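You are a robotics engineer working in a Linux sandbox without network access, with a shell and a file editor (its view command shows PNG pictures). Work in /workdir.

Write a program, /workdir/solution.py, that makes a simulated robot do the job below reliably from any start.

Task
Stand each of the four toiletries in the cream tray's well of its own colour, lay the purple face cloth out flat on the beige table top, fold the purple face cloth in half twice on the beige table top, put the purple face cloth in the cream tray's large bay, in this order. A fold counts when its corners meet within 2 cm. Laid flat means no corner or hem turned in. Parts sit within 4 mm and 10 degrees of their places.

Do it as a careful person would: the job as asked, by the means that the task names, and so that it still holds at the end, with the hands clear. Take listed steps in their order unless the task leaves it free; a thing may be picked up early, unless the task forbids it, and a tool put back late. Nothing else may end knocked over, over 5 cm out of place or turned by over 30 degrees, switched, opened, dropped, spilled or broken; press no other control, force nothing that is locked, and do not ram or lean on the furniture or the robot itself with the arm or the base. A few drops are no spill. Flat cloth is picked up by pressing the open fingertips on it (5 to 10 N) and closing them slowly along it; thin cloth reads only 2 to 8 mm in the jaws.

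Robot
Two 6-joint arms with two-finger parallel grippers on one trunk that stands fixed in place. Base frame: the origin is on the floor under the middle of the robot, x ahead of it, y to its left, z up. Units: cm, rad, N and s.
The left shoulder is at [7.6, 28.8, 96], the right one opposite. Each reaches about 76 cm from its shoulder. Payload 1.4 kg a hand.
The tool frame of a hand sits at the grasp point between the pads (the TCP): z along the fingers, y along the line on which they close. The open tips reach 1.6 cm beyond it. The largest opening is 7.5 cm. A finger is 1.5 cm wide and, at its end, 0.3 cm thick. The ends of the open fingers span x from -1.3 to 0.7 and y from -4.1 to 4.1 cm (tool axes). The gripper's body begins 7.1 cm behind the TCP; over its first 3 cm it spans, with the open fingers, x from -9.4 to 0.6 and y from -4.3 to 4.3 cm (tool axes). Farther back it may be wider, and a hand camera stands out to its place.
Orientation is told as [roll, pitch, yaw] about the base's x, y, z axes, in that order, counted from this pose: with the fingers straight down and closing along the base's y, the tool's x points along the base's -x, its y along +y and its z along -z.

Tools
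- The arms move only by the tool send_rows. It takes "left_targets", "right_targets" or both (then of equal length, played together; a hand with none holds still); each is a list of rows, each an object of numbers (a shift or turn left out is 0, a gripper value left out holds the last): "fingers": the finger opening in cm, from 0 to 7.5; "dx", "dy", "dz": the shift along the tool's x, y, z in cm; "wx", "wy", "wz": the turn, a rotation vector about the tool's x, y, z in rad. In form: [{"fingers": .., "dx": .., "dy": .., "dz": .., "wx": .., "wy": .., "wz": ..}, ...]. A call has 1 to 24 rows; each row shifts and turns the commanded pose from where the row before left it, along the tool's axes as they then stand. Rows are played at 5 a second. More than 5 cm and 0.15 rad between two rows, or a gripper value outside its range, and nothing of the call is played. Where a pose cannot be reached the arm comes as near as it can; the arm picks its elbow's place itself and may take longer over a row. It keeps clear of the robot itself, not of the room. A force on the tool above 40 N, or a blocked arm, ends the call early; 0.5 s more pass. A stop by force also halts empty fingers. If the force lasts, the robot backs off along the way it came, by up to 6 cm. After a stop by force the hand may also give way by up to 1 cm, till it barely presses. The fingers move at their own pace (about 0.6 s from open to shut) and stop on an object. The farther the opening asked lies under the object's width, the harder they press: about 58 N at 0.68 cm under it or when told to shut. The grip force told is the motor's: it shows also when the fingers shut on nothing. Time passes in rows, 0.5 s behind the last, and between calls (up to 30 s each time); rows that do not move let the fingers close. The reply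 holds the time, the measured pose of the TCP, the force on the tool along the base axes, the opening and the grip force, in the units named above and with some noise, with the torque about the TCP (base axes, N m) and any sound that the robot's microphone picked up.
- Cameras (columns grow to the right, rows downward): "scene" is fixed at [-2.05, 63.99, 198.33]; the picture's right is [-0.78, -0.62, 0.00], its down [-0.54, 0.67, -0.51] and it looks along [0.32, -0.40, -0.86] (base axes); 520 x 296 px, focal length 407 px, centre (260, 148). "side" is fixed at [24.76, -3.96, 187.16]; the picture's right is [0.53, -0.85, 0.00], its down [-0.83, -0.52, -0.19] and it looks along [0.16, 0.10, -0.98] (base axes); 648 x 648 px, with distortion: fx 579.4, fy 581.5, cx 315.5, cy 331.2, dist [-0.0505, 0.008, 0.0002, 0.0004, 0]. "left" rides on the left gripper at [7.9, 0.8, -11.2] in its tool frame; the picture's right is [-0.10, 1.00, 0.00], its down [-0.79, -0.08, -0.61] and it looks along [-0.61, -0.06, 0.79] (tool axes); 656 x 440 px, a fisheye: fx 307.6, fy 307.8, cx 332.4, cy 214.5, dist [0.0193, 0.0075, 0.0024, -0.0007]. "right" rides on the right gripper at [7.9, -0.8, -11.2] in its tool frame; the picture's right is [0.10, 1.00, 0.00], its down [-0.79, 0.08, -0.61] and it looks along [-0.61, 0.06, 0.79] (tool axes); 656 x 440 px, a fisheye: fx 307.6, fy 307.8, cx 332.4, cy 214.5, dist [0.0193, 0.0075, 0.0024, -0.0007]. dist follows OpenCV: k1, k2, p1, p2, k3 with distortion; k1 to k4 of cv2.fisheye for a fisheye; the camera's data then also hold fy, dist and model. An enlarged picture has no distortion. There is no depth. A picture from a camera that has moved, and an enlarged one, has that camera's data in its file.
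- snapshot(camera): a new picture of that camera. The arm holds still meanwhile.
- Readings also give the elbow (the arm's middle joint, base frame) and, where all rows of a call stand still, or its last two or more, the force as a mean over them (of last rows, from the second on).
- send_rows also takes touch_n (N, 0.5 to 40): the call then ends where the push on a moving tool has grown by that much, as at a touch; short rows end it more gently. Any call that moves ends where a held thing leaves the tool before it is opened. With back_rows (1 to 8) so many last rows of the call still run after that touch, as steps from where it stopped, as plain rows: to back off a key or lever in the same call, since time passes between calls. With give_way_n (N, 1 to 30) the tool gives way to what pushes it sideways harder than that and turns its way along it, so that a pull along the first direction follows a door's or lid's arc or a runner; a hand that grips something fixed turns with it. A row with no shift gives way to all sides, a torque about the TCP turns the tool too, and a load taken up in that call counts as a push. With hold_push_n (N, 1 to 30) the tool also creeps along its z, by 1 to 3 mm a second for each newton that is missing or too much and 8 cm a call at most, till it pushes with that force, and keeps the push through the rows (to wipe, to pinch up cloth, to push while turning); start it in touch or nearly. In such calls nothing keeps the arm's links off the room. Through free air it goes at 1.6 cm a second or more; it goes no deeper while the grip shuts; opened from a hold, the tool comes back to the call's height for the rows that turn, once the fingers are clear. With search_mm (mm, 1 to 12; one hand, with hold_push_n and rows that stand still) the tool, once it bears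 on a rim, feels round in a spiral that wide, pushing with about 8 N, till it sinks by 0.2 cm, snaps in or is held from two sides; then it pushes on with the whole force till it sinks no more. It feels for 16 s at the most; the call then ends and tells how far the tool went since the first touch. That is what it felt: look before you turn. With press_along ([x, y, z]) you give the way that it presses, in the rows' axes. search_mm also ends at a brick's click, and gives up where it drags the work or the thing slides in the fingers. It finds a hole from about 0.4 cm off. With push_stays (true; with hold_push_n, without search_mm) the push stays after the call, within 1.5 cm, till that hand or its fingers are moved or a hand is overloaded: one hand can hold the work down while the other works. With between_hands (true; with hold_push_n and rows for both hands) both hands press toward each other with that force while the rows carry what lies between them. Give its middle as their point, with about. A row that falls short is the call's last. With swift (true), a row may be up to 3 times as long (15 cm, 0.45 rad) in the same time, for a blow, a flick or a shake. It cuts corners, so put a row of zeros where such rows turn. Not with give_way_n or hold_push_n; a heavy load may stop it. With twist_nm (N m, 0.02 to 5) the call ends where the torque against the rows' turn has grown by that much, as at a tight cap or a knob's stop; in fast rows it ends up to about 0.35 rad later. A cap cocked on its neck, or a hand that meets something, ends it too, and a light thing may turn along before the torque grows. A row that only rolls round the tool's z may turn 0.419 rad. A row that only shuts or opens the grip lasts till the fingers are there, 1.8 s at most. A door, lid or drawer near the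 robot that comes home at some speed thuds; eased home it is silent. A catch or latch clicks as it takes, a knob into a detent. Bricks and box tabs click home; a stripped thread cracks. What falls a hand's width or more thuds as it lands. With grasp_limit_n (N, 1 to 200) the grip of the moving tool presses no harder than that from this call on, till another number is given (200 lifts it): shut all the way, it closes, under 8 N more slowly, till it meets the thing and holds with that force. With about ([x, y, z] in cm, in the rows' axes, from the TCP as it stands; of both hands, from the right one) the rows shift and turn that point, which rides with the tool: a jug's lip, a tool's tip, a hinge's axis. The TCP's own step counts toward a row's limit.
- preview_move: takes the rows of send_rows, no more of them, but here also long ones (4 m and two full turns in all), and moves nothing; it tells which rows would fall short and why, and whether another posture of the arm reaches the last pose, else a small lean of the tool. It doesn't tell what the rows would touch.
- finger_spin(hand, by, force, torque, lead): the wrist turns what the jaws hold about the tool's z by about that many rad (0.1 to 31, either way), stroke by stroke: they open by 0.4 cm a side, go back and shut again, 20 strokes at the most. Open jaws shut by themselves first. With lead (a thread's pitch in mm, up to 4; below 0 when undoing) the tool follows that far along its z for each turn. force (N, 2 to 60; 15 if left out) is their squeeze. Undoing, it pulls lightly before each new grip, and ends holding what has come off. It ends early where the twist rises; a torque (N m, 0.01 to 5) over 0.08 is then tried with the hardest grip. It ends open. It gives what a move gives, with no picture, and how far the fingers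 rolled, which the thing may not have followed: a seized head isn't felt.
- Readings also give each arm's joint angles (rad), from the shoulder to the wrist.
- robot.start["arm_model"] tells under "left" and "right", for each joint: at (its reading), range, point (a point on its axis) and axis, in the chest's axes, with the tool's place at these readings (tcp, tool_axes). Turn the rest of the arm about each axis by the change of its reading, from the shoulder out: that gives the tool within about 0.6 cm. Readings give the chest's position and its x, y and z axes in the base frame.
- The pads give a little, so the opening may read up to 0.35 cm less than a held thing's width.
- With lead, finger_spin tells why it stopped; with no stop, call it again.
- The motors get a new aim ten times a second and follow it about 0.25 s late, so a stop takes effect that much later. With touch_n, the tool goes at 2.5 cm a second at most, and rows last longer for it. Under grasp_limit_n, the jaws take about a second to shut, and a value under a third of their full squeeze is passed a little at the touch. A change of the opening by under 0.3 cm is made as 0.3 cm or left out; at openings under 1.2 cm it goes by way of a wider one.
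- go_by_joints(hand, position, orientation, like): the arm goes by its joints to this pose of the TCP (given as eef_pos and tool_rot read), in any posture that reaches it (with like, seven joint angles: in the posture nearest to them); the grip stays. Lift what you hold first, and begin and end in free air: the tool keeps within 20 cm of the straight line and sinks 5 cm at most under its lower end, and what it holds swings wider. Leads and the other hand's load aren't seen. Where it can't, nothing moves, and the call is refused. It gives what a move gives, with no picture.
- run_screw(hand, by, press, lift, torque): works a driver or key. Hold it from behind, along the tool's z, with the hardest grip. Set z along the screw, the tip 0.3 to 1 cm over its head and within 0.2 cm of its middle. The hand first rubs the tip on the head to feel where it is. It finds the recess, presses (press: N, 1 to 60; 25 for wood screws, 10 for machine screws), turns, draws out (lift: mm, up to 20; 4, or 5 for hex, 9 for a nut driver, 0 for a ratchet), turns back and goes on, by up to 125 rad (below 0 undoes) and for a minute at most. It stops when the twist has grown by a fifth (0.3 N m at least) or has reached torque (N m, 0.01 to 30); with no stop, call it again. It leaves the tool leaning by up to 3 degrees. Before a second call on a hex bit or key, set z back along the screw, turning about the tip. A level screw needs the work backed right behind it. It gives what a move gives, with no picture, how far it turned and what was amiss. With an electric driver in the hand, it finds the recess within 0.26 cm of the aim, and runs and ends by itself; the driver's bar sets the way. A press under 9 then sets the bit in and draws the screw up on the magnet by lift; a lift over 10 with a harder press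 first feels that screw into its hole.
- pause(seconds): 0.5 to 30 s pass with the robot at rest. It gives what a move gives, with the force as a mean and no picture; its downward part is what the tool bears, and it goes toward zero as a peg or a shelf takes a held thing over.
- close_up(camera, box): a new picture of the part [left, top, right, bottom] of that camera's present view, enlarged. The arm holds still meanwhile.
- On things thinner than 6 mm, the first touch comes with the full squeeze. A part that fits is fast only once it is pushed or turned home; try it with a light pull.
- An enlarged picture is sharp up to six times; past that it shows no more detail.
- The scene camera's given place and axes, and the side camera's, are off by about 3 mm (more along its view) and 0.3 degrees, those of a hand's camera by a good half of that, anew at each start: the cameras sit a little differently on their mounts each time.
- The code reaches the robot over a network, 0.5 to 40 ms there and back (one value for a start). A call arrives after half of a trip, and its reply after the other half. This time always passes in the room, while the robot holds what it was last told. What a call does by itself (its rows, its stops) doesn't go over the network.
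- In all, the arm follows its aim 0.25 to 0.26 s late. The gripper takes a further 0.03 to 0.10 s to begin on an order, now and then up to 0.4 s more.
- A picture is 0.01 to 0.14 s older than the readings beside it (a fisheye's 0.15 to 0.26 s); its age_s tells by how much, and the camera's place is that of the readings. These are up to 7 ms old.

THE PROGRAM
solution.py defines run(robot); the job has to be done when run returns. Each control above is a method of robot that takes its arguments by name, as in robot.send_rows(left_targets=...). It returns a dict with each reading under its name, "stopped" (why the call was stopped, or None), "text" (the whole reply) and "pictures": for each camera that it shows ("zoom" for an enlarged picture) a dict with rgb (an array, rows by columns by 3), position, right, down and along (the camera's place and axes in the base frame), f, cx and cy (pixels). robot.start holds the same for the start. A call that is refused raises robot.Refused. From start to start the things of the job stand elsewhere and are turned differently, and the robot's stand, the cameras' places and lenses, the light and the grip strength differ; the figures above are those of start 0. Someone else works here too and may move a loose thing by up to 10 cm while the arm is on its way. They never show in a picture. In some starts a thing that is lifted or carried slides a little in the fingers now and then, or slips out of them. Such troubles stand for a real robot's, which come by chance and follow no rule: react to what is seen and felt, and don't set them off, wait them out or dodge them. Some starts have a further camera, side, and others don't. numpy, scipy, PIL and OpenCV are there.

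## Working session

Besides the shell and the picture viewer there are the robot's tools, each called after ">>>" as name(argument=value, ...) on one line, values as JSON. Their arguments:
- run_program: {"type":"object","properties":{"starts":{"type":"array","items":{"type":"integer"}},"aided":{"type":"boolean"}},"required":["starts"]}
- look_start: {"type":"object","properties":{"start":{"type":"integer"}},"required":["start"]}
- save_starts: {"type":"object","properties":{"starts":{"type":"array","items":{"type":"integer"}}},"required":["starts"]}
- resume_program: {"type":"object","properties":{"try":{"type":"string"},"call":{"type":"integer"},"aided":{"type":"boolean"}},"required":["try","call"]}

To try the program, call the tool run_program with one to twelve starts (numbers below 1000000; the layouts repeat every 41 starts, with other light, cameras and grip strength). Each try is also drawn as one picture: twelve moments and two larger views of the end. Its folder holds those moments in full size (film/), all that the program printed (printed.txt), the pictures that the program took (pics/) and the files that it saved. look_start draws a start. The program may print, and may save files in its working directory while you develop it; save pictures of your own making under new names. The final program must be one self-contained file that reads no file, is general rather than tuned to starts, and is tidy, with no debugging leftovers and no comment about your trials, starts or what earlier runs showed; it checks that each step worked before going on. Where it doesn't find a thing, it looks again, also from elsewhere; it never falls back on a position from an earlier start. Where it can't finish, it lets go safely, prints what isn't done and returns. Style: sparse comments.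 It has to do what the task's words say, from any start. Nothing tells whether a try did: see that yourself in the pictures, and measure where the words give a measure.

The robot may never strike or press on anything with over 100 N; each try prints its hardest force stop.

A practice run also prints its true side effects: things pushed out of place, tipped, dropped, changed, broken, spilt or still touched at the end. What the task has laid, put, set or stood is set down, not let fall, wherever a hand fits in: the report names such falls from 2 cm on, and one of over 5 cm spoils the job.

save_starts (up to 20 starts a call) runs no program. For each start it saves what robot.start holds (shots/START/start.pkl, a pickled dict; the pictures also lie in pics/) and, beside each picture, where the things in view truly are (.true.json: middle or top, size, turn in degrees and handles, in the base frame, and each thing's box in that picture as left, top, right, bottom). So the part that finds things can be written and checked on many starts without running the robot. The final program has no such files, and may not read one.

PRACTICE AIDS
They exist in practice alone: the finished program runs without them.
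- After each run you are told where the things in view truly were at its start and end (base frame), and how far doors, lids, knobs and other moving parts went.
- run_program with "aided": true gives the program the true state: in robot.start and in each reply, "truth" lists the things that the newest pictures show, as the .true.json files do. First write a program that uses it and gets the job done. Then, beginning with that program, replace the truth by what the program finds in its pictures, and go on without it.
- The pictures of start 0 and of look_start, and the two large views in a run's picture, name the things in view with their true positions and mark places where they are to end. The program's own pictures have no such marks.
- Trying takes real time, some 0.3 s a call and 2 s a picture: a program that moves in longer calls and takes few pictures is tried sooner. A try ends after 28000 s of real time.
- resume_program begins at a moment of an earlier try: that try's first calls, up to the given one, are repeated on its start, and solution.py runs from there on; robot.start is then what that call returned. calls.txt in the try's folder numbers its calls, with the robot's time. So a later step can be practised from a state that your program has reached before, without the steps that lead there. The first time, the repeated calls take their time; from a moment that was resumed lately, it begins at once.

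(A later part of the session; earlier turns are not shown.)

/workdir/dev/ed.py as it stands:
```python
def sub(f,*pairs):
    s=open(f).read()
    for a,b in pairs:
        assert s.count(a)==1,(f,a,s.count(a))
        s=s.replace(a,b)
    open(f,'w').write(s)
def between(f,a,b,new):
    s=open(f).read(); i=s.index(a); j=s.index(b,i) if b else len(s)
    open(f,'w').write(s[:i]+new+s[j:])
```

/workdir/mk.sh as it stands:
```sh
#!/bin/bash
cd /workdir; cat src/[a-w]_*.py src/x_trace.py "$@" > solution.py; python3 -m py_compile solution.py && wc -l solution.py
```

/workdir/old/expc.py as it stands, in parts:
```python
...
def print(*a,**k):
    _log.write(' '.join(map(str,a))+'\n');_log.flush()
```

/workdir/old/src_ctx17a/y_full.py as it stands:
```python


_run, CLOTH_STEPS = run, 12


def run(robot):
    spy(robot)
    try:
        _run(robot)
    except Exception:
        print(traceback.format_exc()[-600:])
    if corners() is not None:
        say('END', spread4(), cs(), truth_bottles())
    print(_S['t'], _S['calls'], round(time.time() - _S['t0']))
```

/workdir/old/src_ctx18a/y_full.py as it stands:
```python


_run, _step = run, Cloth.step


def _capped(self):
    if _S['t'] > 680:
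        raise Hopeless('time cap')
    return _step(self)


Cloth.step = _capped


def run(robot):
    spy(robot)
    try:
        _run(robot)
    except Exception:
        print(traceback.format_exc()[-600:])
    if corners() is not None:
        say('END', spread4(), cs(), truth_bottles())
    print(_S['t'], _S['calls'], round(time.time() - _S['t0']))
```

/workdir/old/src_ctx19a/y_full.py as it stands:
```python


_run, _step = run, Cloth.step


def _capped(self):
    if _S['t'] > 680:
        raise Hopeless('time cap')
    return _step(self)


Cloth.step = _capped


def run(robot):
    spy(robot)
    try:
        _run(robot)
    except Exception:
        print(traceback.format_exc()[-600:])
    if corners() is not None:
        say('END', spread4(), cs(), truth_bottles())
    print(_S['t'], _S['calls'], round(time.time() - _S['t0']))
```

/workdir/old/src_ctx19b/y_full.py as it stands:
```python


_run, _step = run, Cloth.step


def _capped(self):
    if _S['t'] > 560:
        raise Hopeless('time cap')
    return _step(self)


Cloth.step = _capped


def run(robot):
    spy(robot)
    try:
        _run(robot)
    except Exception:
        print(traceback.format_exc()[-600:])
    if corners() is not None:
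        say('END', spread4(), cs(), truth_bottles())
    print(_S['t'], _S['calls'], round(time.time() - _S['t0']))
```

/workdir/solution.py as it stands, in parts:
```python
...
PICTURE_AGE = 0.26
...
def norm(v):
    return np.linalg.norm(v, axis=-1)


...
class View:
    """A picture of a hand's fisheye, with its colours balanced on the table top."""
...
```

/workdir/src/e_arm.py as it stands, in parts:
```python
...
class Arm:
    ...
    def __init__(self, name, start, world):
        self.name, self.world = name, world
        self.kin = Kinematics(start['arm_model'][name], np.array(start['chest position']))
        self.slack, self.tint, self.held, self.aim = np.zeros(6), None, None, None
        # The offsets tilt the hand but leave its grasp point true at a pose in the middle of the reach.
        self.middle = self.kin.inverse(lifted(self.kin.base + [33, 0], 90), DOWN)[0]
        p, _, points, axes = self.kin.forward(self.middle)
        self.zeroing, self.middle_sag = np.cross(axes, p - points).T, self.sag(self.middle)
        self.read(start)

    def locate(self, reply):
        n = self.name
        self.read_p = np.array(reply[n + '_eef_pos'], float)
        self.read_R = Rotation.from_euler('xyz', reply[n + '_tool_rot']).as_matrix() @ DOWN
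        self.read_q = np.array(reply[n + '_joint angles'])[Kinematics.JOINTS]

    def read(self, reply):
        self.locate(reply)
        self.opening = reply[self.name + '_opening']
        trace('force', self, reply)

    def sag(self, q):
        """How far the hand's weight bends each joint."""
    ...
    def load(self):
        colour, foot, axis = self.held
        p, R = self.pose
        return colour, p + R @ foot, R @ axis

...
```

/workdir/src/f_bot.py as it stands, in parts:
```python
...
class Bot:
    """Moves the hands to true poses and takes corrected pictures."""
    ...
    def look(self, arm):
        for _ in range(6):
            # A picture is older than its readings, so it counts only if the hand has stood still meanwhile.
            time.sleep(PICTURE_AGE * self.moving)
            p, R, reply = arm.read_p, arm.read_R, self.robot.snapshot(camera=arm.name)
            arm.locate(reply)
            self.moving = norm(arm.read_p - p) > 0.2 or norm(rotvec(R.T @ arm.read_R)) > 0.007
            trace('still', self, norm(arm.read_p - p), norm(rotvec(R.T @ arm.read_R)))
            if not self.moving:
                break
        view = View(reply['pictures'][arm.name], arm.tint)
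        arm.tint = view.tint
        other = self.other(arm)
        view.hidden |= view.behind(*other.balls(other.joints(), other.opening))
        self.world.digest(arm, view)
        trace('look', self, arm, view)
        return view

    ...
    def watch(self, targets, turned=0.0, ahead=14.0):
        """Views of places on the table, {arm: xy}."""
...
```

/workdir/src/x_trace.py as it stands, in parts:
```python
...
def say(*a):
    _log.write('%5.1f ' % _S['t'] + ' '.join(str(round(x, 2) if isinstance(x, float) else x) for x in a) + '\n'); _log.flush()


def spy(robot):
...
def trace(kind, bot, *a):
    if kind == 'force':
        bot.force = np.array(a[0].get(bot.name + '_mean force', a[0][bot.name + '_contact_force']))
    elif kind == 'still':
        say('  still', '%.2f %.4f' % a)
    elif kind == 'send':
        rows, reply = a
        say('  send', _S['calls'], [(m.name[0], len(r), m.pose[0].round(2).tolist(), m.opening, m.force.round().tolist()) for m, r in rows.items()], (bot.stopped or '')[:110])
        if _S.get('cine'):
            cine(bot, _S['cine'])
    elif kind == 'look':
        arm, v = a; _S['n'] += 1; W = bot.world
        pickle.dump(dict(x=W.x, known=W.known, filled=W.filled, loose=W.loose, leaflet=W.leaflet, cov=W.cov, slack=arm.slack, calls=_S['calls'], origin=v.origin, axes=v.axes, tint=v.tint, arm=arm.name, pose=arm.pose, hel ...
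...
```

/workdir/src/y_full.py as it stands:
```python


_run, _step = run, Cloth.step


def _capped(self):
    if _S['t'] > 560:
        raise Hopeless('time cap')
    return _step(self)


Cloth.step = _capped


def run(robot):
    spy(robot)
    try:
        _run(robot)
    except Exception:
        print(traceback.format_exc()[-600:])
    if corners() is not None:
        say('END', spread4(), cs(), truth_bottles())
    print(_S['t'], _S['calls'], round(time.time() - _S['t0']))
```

```bash
cd /workdir && sed -n 1,138p src/c_world.py && sed -n 200,383p src/c_world.py
```

```text
def sides(half, count, inset):
    """Points along the four sides of a rectangle, with their outward directions."""
    points, outward = [], []
    for axis, sign in itertools.product((0, 1), (-1, 1)):
        side = np.zeros((count, 2))
        side[:, axis] = sign * half[axis]
        side[:, 1 - axis] = np.linspace(-1, 1, count) * (half[1 - axis] - inset)
        points.append(side)
        outward.append(np.tile(np.eye(2)[axis] * sign, (count, 1)))
    return np.concatenate(points), np.concatenate(outward)


def circle(count):
    return toward(np.linspace(0, 2 * np.pi, count, endpoint=False))


def kit_rim(count):
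    points, outward = sides(KIT_HALF - 0.12, count, 1.5)
    return np.r_[points, points[:count] * [0, 1] + [5.75, 0]], np.r_[outward, outward[:count]]


def well(colour):
    return np.array([WELL_X, TOILETRIES[colour][2]])


def across(axis):
    u = unit(np.cross(axis, [1.0, 0, 0] if abs(axis[0]) < 0.7 else [0, 1.0, 0]))
    return np.array([u, np.cross(axis, u)])


def cylinder(colour, foot, axis, margin):
    r, h, _ = TOILETRIES[colour]
    ring = foot + circle(12) @ across(axis) * (r + margin)
    return np.concatenate([ring + axis * s for s in (-margin, h / 2, h + margin)])


def strength(view, colour):
    weights = {'green': (-0.7, 1, -0.3), 'pink': (0.3, -1, 0.7), 'orange': (0, 1, -1), 'blue': (-1, 0, 1),
               'red': (1, -1, 0), 'purple': (0, -1, 1)}
    return view.rgb @ np.array(weights[colour], np.float32)


def best_pose(layers, corner, yaws):
    """Where a flat pattern scores highest. Layers: (map at 1 cm a cell from `corner`, points in the thing's frame)."""
    best, pad = (-1e9, None), 26
    layers = [(np.pad(m, pad), points) for m, points in layers]
    rows, cols = np.array(layers[0][0].shape) - 2 * pad
    for yaw in yaws:
        total = np.zeros((rows, cols), np.float32)
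        for m, points in layers:
            for i, j in np.round(placed(np.array([pad, pad, yaw]), points)).astype(int):
                total += m[i:i + rows, j:j + cols] / len(points)
        i, j = np.unravel_index(total.argmax(), total.shape)
        if total[i, j] > best[0]:
            best = total[i, j], np.array([corner[0] + i, corner[1] + j, yaw])
    return best


def find_table(views):
    """The table's middle: where a bright, warm rectangle of its size ends on all sides."""
    xy, total = np.stack(np.mgrid[-5:130:0.5, -75:135:0.5], -1), 0
    size = (2 * TABLE_SIZE).astype(int)
    for view, axis, sign in itertools.product(views, (0, 1), (-1, 1)):
        warmth = np.log(np.maximum(view.at(view.raw, lifted(xy, TABLE_Z)) @ [1, 0.5, -1], 0) + 15)
        fall = np.nan_to_num(np.clip(np.roll(warmth, 2 * sign, axis) - np.roll(warmth, -2 * sign, axis), -0.6, 0.9))
        fall = ndimage.uniform_filter1d(fall, size[1 - axis], 1 - axis, mode='constant')
        total = total + np.roll(fall, -sign * size[axis] // 2, axis)
    total = np.where((np.abs(xy - [60, 30]) < [14, 30]).all(-1), blur(total, 1.0), -9)
    return xy[np.unravel_index(total.argmax(), total.shape)]


def find_leaflet(views, table):
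    """The pose of the leaflet on the table's far half, from the outline and the print of its sloping face."""
    xy = table[:2] + np.stack(np.mgrid[-8:40:0.5, -62:62:0.5], -1)
    heights, steps = [0, 3, 8, 13, 18, 23, LEAFLET_HEIGHT], []
    for view in views:
        light = np.log(blur(view.raw, 0.7) + 8)
        shades = np.where(view.hidden[..., None], np.nan, np.dstack([light.mean(2), 2.5 * (light[..., 2] - light[..., 0])]))
        cuts = np.array([view.at(shades, lifted(xy, TABLE_Z + h)) for h in heights])
        steps.append([np.tanh(norm(np.roll(cuts, 1, axis) - np.roll(cuts, -1, axis)) / 0.12) for axis in (1, 2)])
    steps, (depth, width) = np.nansum(steps, 0) / (np.isfinite(steps).sum(0) + 0.3), LEAFLET_HALF
    behind = (xy[..., 0] > table[0] + 8) & (np.abs(xy[..., 1] - table[1]) < 38)
    layers = [(9.0 * behind, np.zeros((1, 2)))]
    for h, ahead, aside in zip(heights, *steps):
        row = np.c_[np.full(21, LEAFLET_SLOPE * h - depth), np.linspace(-1, 1, 21) * width]
        if h == 0:
            layers += [(1.5 * np.maximum(ahead - aside, 0), row), (-0.5 * (ahead + aside), row - [2, 0])]
        elif h == LEAFLET_HEIGHT:
            layers += [(np.maximum(ahead - aside, 0), row)]
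        else:
            layers += [(0.5 * aside, row[::20]), (-0.15 * (ahead + aside), row[::20] * [1, 1.1]), (0.25 * blur(ahead + aside, 3), row[1:-1])]
    return best_pose([(blur(m, 1.0)[::2, ::2], points) for m, points in layers], xy[0, 0], rad(np.arange(-30, 31, 2)))[1]


class World:
    """A Kalman estimate of each arm's joint offsets and camera mount, and of the places of table and trays."""
    SLOT = {'left': 0, 'right': 12, 'table': 24, 'kit': 27, 'red': 30}
    SIZE = 33
    SLACK = np.array([0.006, 0.004, 0.004, 0.004, 0.006, 0.005])

    def __init__(self, table):
        arm = [0.008, 0.008, 0.008, 0.04, 0.035, 0.05] + [0.003] * 3 + [0.18] * 3
        self.cov = np.diag(np.square(arm + arm + [2.5, 2.5, 0.002] + [1.0] * 6))
        self.x = np.zeros(self.SIZE)
        self.x[24:26] = table
        self.known, self.filled = set(), set()
        self.berth = 0.0
        self.loose = {}
        self.leaflet = None

    def pose(self, name, x=None):
        return (self.x if x is None else x)[self.SLOT[name]:][:3].copy()

    def offsets(self, name):
        return self.x[self.SLOT[name]:][:6]

    def put(self, name, pose, doubt=(1.0, 1.0, 0.05)):
        k = slice(self.SLOT[name], self.SLOT[name] + 3)
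        self.x[k], self.cov[k], self.cov[:, k] = pose, 0, 0
        self.cov[k, k] = np.diag(np.square(doubt))
        self.known.add(name)

    def seat(self, colour):
        return lifted(placed(self.pose('kit'), well(colour)), FLOOR_Z)

    def toiletries(self):
        """Foot and axis of each toiletry that is known and in no hand."""
        return {**self.loose, **{colour: (self.seat(colour), UP) for colour in self.filled}}

    def on_table(self, xy):
        return -box_distance(within(self.pose('table'), xy), TABLE_SIZE / 2)

    def ground(self, xy):
        trays = [(self.pose(n), half) for n, half in (('kit', KIT_HALF), ('red', RED_HALF)) if n in self.known]
        return FLOOR_Z if any(box_distance(within(pose, xy), half) < 0 for pose, half in trays) else TABLE_Z

    def search(self, view, name):
        corner = self.pose('table')[:2] - TABLE_SIZE / 2
        grid = corner + np.stack(np.mgrid[0:66:0.25, 0:121:0.25], -1)
        near = (norm(grid - view.origin[:2]) < 42)

        def flat(image, z):
            return np.nan_to_num(view.at(image, lifted(grid, z))) * near

        def coarse(m, sigma=2.0):
            return blur(m, sigma)[::4, ::4]

        if name == 'red':
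            red, table = (coarse(flat(m, 75.0)) for m in (view.colour('red'), view.table))
            score, pose = best_pose([(red - table, sides([7.0, 7.0], 12, 0)[0]), (table - 2 * red, sides([9.2, 9.2], 12, 0)[0])],
                                    corner, rad(np.arange(-45, 45, 3)))
            return pose if score > 0.95 else None
        light = flat(np.log(view.grey + 5), RIM_Z)
        ridge = np.clip((light - cv2.morphologyEx(light, cv2.MORPH_OPEN, np.ones((5, 5)))) / 0.12, 0, 1)
        ridge = coarse(ridge * grown(flat(view.plain, RIM_Z) > 0.9, -1))
        layers = [(6 * np.minimum(ridge - blur(ridge, 2.0), 0.2), kit_rim(20)[0])]
        for colour in sorted(set(TOILETRIES) - self.filled):
            layers.append((coarse(flat(view.colour(colour) & ~view.hidden, 75.7)), well(colour) + circle(12) * (TOILETRIES[colour][0] + 0.3)))
        score, pose = best_pose(layers, corner, rad(np.arange(0, 360, 3)))
        return pose if score > 0.4 + 0.2 * (len(layers) - 1) else None


class Fit:
    """One view's part in the estimate: the state of the world with this view's joint slack appended."""

    def __init__(self, world, arm, view):
        self.world, self.arm, self.view = world, arm, view
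        n = world.SIZE
        self.prior = np.r_[world.x, np.zeros(6)]
        self.cov = np.diag(np.r_[np.zeros(n), world.SLACK ** 2])
        self.cov[:n, :n] = world.cov
        for name in ('kit', 'red'):
            k = world.SLOT[name] + np.arange(3)
            self.cov[k, k] += np.square([0.05, 0.05, 0.002])
        self.information = np.linalg.inv(self.cov)
        self.lines = []
        self.set(self.prior)

    def set(self, x):
        arm, view, k = self.arm, self.view, self.world.SLOT[self.arm.name]
        self.x = x
        p, R = arm.corrected(x[k:k + 6], x[-6:])
        view.origin = p + R @ (arm.read_R.T @ (view.read_origin - arm.read_p) + x[k + 9:k + 12])
        view.axes = R @ turn(x[k + 6:k + 9]) @ arm.read_R.T @ view.read_axes
        _, _, points, axes = arm.kin.forward(arm.read_q + x[k:k + 6] + x[-6:])
        self.motion = np.zeros((6, len(x)))
        self.motion[:, k:k + 6] = self.motion[:, -6:] = np.c_[axes, np.cross(axes, view.origin - points)].T
        self.motion[3:, k:k + 6] -= arm.zeroing
        self.motion[:3, k + 6:k + 9] = self.motion[3:, k + 9:k + 12] = R

    def misfit(self, name, points, outward, rays):
        """Angles between rays and the edges they should lie on, and their change with the state."""
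        pose, view = self.world.pose(name, self.x), self.view
        at = lifted(placed(pose, points), points[:, 2])
        along = lifted(left_of(placed(pose, outward) - pose[:2]), 0)
        d = rays @ view.axes.T
        normal = unit(np.cross(at - view.origin, along))
        if name == 'table':
            at = view.origin + d * ((TABLE_Z - view.origin[2]) / np.minimum(d[:, 2], -0.1))[:, None]
        push = normal / norm(at - view.origin)[:, None]
        J = np.c_[np.cross(d, normal), push] @ self.motion
        J[:, self.world.SLOT[name]:][:, :3] = -np.c_[push[:, :2], (push[:, :2] * left_of(at[:, :2] - pose[:2])).sum(1)]
        pixels = view.focal[0] / view.zoom(at)
        return (normal * d).sum(1) * pixels, J * pixels[:, None]

    def solve(self, groups, scale):
        groups = [g for g in groups if len(g[1])]
        for _ in range(5 if groups else 0):
            H, g = self.information.copy(), self.information @ (self.prior - self.x)
            for group in groups:
                r, J = self.misfit(*group)
                weight = 1 / (1 + (r / scale) ** 2) / 1.3 ** 2
                H += J.T @ (J * weight[:, None])
                g -= J.T @ (r * weight)
            self.cov = np.linalg.inv(H)
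            self.set(self.x + self.cov @ g)

    def table_edges(self):
        """Takes for each side of the table the best straight run of edge with no table top beyond it."""
        view = self.view
        grey = np.clip(view.grey, 0, 255).astype(np.uint8)
        v, u = np.nonzero(cv2.Canny(grey, 30, 60, L2gradient=True))
        fall = -unit(np.stack([cv2.Sobel(blur(view.grey, 1), cv2.CV_32F, *d)[v, u] for d in ((1, 0), (0, 1))], -1))
        uv = np.c_[u, v] + 0.5
        top = blobs(grown(view.table, -2) & (view.value > 100), 400)
        top = grown(sum(top[:3], np.zeros(grey.shape)) > 0, 2)
        dimmed = sample(view.grey, uv + 4 * fall) / sample(view.grey, uv - 4 * fall)
        keep = (sample(top, uv - 4 * fall) > 0.9) & (dimmed < np.where(sample(view.coolness, uv + 4 * fall) > 0.02, 0.85, 0.5))
        keep &= (view.rays(uv)[:, 2] < -0.33) & (sample(view.hidden, uv + 3 * fall) < 0.1)
        uv, fall = uv[keep], fall[keep]
        if len(uv) < 30:
            return
        xy = view.on_plane(uv, TABLE_Z)
        tangent = unit(view.on_plane(uv + left_of(fall), TABLE_Z) - xy)
        facing = left_of(tangent) * np.sign(((view.on_plane(uv + fall, TABLE_Z) - xy) * left_of(tangent)).sum(1))[:, None]
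        rays, rng = view.local_rays(uv), np.random.default_rng(0)
        found = []
        for outward in np.r_[np.eye(2), -np.eye(2)]:
            point = outward * TABLE_SIZE / 2
            points, outwards = np.tile([*point, TABLE_Z], (len(uv), 1)), np.tile(outward, (len(uv), 1))
            r, J = self.misfit('table', points, outwards, rays)
            spread = np.sqrt(((J @ self.cov) * J).sum(1))
            by_stand = (outward[0] < 0) & ((view.origin[0] < PLATE[0] + 6) | (xy[:, 0] < PLATE[0] + 1.5))
            k = np.nonzero((facing @ outward > 0.9) & (np.abs(r) < 3 * spread + 2) & ~by_stand)[0]
            if len(k) < 40:
                continue
            normals = unit(np.cross(*rays[rng.choice(k, (2, 200))]))
            support = np.abs(normals @ rays[k].T) * view.focal[0] < 1.0
            along = np.abs(unit(np.cross(normals @ view.axes.T, UP))[:, :2] @ outward) < 0.2
            k = k[support[(support.sum(1) * along).argmax()]]
            if len(k) < 40 or not along.any():
                continue
            centre = xy[k].mean(0)
            across = np.linalg.svd(xy[k] - centre)[2][1]
            beyond = xy[k] + 5 * across * np.sign(across @ outward)
            behind = np.nan_to_num(view.at(top, lifted(beyond, TABLE_Z))).mean()
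            coloured = np.nan_to_num(sample(view.colour('red') | view.colour('purple'), uv[k] + 4 * fall[k])).mean()
            if behind < 0.3 and coloured < 0.3:
                k = k[np.argsort(xy[k] @ left_of(outward))][::max(3, len(k) // 40)]
                at = lifted(xy[k], TABLE_Z)
                exact, ok = view.edges(view.grey, at, lifted(np.tile(outward, (len(k), 1)), 0), 2, 3)
                found.append(('table', points[k][ok], outwards[k][ok], view.local_rays(exact[ok])))
        for line in sorted(found, key=lambda g: -len(g[1])):
            r, J = self.misfit(*line)
            if len(r) >= 10 and r @ np.linalg.solve(J @ self.cov @ J.T + np.eye(len(r)), r) < len(r) + 25:
                self.lines.append(line)
                self.solve(self.lines, 100.0)

    def tray_model(self, name):
        """Edges to look for: (image, points, outward, least response, width if it is a line)."""
        view = self.view
        eye = within(self.world.pose(name, self.x), view.origin)
        if name == 'red':
            points, outward = sides([RED_HALF, RED_HALF], 14, 1.5)
            z = np.where(((eye - points) * outward).sum(1) > 0, TABLE_Z, 75.2)
            return [(strength(view, 'red'), lifted(points, z), outward, 12, 0)]
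        points, outward = kit_rim(20)
        model = [(np.log(view.grey + 5), lifted(points, RIM_Z), outward, 0.03, 0.32)]
        for colour in sorted(set(TOILETRIES) - self.world.filled):
            r, out = TOILETRIES[colour][0], circle(24)
            far = (((well(colour) + out * r - eye) * out).sum(1) > 0)[:, None]
            points = well(colour) + out * (r + np.where(far, 0.52, 0.14))
            image = view.rgb @ np.array([1, 0, -1], np.float32) if colour == 'orange' else strength(view, colour)
            model.append((image, lifted(points, RING_Z), np.where(far, out, -out), 6, 0))
        return model

    def tray_edges(self, name, reach):
        view, pose, groups = self.view, self.world.pose(name, self.x), []
        self.expected = 0
        for image, points, outward, least, ridge in self.tray_model(name) if name in self.world.known else []:
            at = lifted(placed(pose, points), points[:, 2])
            direction = lifted(placed(pose, outward) - pose[:2], 0)
            uv, ok = view.edges(image, at, direction, reach, least, ridge)
            clear = (norm(at - view.origin) < 55) & (view.at(view.hidden, at) < 0.1)
            if ridge:
                clear &= view.at(grown(view.plain, -3), at) > 0.9
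            elif name == 'red':
                clear &= view.at(view.table, at + direction) > 0.9
            ok &= clear
            self.expected += clear.sum()
            groups.append((name, points[ok], outward[ok], view.local_rays(uv[ok])))
        return groups

    def agreement(self, name):
        """The share of a tray's edges in plain view that lie where they should."""
        good = sum((np.abs(self.misfit(*g)[0]) < 1.5).sum() for g in self.tray_edges(name, 3) if len(g[1]))
        return good / max(self.expected, 25)

    def best_agreement(self, name, reaches):
        """The agreement that the estimate could be brought to; it is left as it was."""
        before, cov = self.x, self.cov
        for reach in reaches:
            self.solve(self.lines + self.tray_edges(name, reach), reach / 4)
        agreement, self.cov = self.agreement(name), cov
        self.set(before)
        return agreement

    def misses(self, name):
        """Whether the tray's place is in view but the tray is not there."""
        return self.best_agreement(name, (12, 5)) < 0.45 and self.expected > 25
```

```bash
cd /workdir && python3 - <<'E'
exec(open('dev/ed.py').read())
sub('src/e_arm.py',
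("""        self.read(start)

    def locate(self, reply):
""","""        self.read(start)
        self.mount = self.sight(start['pictures'][name])

    def read(self, reply):
"""),
("""Kinematics.JOINTS]

    def read(self, reply):
        self.locate(reply)
        self.opening = reply[self.name + '_opening']
        trace('force', self, reply)
""","""Kinematics.JOINTS]
        self.opening = reply[n + '_opening']
        trace('force', self, reply)

    def sight(self, picture):
        \"\"\"Two points on the camera's line of sight, in the axes of the tool as it was last read.\"\"\"
        return (picture['position'] + np.outer([0, 25], picture['along']) - self.read_p) @ self.read_R
"""))
between('src/f_bot.py',"        for _ in range(6):\n            # A picture","        arm.tint = view.tint",
"""        time.sleep(PICTURE_AGE * self.moving)
        for _ in range(4):
            picture = self.robot.snapshot(camera=arm.name)['pictures'][arm.name]
            trace('still', self, norm(arm.sight(picture) - arm.mount).max())
            # A picture is older than its camera's place, so it counts only if the hand has stood still.
            if norm(arm.sight(picture) - arm.mount).max() < 0.3:
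                break
            arm.read(self.robot.pause(seconds=0.5))
            time.sleep(PICTURE_AGE)
        self.moving = False
        view = View(picture, arm.tint)
""")
sub('src/x_trace.py',("say('  still', '%.2f %.4f' % a)","say('  still', '%.2f' % a)"))
E
grep -n "def look" -A22 src/f_bot.py | head -30; ./mk.sh src/y_full.py && python3 dev/undef.py solution.py
python3 - <<'E'
import pickle,numpy as np
from scipy.spatial.transform import Rotation
import glob
for f in sorted(glob.glob('/workdir/shots/*/start.pkl'))[:4]:
    s=pickle.load(open(f,'rb'))
    for n in ('left','right'):
        p=s['pictures'][n];R=Rotation.from_euler('xyz', s[n + '_tool_rot']).as_matrix() @ np.diag([-1.,1,-1])
        print(type(p['position']),((p['position']+np.outer([0,25],p['along'])-np.array(s[n+'_eef_pos']))@R).round(2).tolist())
E
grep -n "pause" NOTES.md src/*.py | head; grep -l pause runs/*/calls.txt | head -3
```

```text
125:    def look(self, arm):
126-        time.sleep(PICTURE_AGE * self.moving)
127-        for _ in range(4):
128-            picture = self.robot.snapshot(camera=arm.name)['pictures'][arm.name]
129-            trace('still', self, norm(arm.sight(picture) - arm.mount).max())
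130-            # A picture is older than its camera's place, so it counts only if the hand has stood still.
131-            if norm(arm.sight(picture) - arm.mount).max() < 0.3:
132-                break
133-            arm.read(self.robot.pause(seconds=0.5))
134-            time.sleep(PICTURE_AGE)
135-        self.moving = False
136-        view = View(picture, arm.tint)
137-        arm.tint = view.tint
138-        other = self.other(arm)
139-        view.hidden |= view.behind(*other.balls(other.joints(), other.opening))
140-        self.world.digest(arm, view)
141-        trace('look', self, arm, view)
142-        return view
143-
144:    def lookout(self, arm, target, turned=0.0, ahead=14.0, height=98.0):
145-        """A free pose whose camera has `target` in plain view, about `ahead` cm in front of it."""
146-        heading = arm.heading(target)
147-        yaw, lean, away, z = (a.ravel() for a in np.meshgrid(heading + turned + rad([0, -20, 20, -45, 45, -70, 70]), rad([0, 15, 30]),
148-                                                             [ahead, ahead + 6, ahead + 13, ahead + 21], [height, height - 4]))
149-        R = tool(yaw, lean)
150-        p = lifted(target[:2] - toward(yaw) * (away + 20 * lean)[:, None], z) - (R @ CAMERA) * [1, 1, 0]
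151-        cost = np.abs(yaw - heading - turned) + lean + (away - ahead) / 10 + (height - z) / 10
152-        cost[arm.room(p, R, 7.5, flying=True) < 2] = np.inf
153-        if not np.isfinite(cost.min()):
154-            raise Trouble(f'no place to look from for the {arm.name} hand')
2889 solution.py
undefined set()
unused ['_', '__init__', 'revive', 'variant', 'zoom_dump']
unknown attrs set()
  local unused trace {'reply'}
<class 'numpy.ndarray'> [[7.91, 0.75, -11.25], [-7.33, -0.75, 8.51]]
<class 'numpy.ndarray'> [[7.93, -0.86, -11.26], [-7.28, 0.67, 8.52]]
<class 'numpy.ndarray'> [[7.89, 0.77, -11.24], [-7.34, -0.72, 8.53]]
<class 'numpy.ndarray'> [[7.84, -0.8, -11.23], [-7.38, 0.71, 8.54]]
<class 'numpy.ndarray'> [[7.88, 0.79, -11.25], [-7.33, -0.72, 8.52]]
<class 'numpy.ndarray'> [[7.9, -0.72, -11.27], [-7.3, 0.76, 8.53]]
<class 'numpy.ndarray'> [[7.91, 0.79, -11.25], [-7.33, -0.72, 8.52]]
<class 'numpy.ndarray'> [[7.88, -0.7, -11.24], [-7.36, 0.79, 8.52]]
src/f_bot.py:133:            arm.read(self.robot.pause(seconds=0.5))
src/x_trace.py:15:    for name in ('send_rows', 'snapshot', 'pause', 'close_up'):
runs/004_start0/calls.txt
runs/026_start5/calls.txt
```

```bash
cd /workdir && cat > src/y_smoke.py <<'E'


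def run(robot):
    spy(robot)
    bot = Bot(robot)
    bot.watch({bot.left: [40, 30]})
    r = robot.pause(seconds=0.5)
    print(sorted(r))
    bot.left.read(r)
    bot.look(bot.left)
E
./mk.sh src/y_smoke.py
```

```text
2876 solution.py
```

>>> run_program(starts=[362], aided=true)

```text
start 362: the program ran to its end; ended at 4 s after 4 calls; force stops 0; side effects: none; picture: runs/075_start362/film.png
truly, at the start (base frame, cm): cream shower kit tray middle [35.6, 52.6, 75.7], turned -101.0 degrees; shower gel bottle middle [33.5, -17.8, 79.8], turned -97.0 degrees; shampoo bottle middle [34.4, -9.8, 79.3], turned -97.0 degrees; hand cream jar middle [26.5, -8.9, 76.9], turned -97.0 degrees; deodorant stick middle [25.5, -16.8, 78.1], turned -97.0 degrees; purple face cloth middle [63.5, -13.7, 75.9], its own corners [[63.9, -13.5, 74.3], [71.0, -3.7, 74.3], [65.4, -26.5, 74.3], [48.8, -15.8, 74.4]], 37% lying open; beige table top top [54.5, 33.0, 74.0], turned -90.0 degrees; cream tray's large bay top [36.4, 56.8, 74.4], turned -101.0 degrees; red toiletry tray middle [30.0, -13.3, 74.6], turned -97.0 degrees; glass cleaner spray middle [37.8, -44.0, 99.0], turned -6.0 degrees; glass cleaner trigger middle [34.4, -43.6, 108.2], turned to -0.0 degrees (shut 0.0, open 20.0); sanitiser trigger middle [47.4, -42.8, 108.2], turned to -0.0 degrees (shut 0.0, open 20.0); sanitiser spray middle [50.8, -43.1, 99.0], turned -5.0 degrees
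truly, at the end (base frame, cm): cream shower kit tray middle [35.6, 52.6, 75.7], turned -101.0 degrees; shower gel bottle middle [33.5, -17.8, 79.8], turned -97.0 degrees; shampoo bottle middle [34.4, -9.8, 79.3], turned -97.0 degrees; hand cream jar middle [26.5, -8.9, 76.9], turned -97.0 degrees; deodorant stick middle [25.5, -16.8, 78.1], turned -97.0 degrees; purple face cloth middle [63.5, -13.7, 75.9], its own corners [[63.9, -13.5, 74.3], [71.0, -3.7, 74.3], [65.4, -26.5, 74.3], [48.8, -15.8, 74.4]], 37% lying open; beige table top top [54.5, 33.0, 74.0], turned -90.0 degrees; cream tray's large bay top [36.4, 56.8, 74.4], turned -101.0 degrees; red toiletry tray middle [30.0, -13.3, 74.6], turned -97.0 degrees; glass cleaner spray middle [37.8, -44.0, 99.0], turned -6.0 degrees; leaflet middle [71.8, 29.4, 87.3], turned -88.0 degrees; glass cleaner trigger middle [34.4, -43.6, 108.2], turned to -0.0 degrees (shut 0.0, open 20.0); sanitiser trigger middle [47.4, -42.8, 108.2], turned to -0.0 degrees (shut 0.0, open 20.0); sanitiser spray middle [50.8, -43.1, 99.0], turned -5.0 degrees
truly, parts that move: glass cleaner trigger turns from 0 (shut) to 20 (open) degrees: -0 at the start, -0 to -0 on the way, -0 at the end; sanitiser trigger turns from 0 (shut) to 20 (open) degrees: -0 at the start, -0 to -0 on the way, -0 at the end
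['chest axes', 'chest position', 'left_contact_force', 'left_eef_pos', 'left_elbow', 'left_grip_force', 'left_joint angles', 'left_mean force', 'left_moment', 'left_opening', 'left_tool_rot', 'pictures', 'right_contact_force', 'right_eef_pos', 'right_elbow', 'right_grip_force', 'right_joint angles', 'right_mean force', 'right_moment', 'right_opening', 'right_tool_rot', 'stopped', 'text', 'time_s', 'truth']
```

```bash
cd /workdir && cat runs/075_start362/log.txt | cut -c1-200; ./mk.sh src/y_full.py
```

```text
  1.6   send 1 [('l', 4, [33.77, 30.11, 98.12], 7.49, [-2.0, -0.0, -1.0])] 
  1.6   still 0.04
  1.6  look 1 left [40] {'kit'} kit [35.83 52.6   4.5 ] red [0. 0. 0.] sl [-0.  -0.1 -0.1 -0.   0.  -0. ] real 6
  3.7   still 0.04
  3.7  look 2 left [43, 38] {'kit'} kit [35.66 52.59  4.51] red [0. 0. 0.] sl [-0.  -0.1 -0.1 -0.  -0.  -0. ] real 9
2889 solution.py
```

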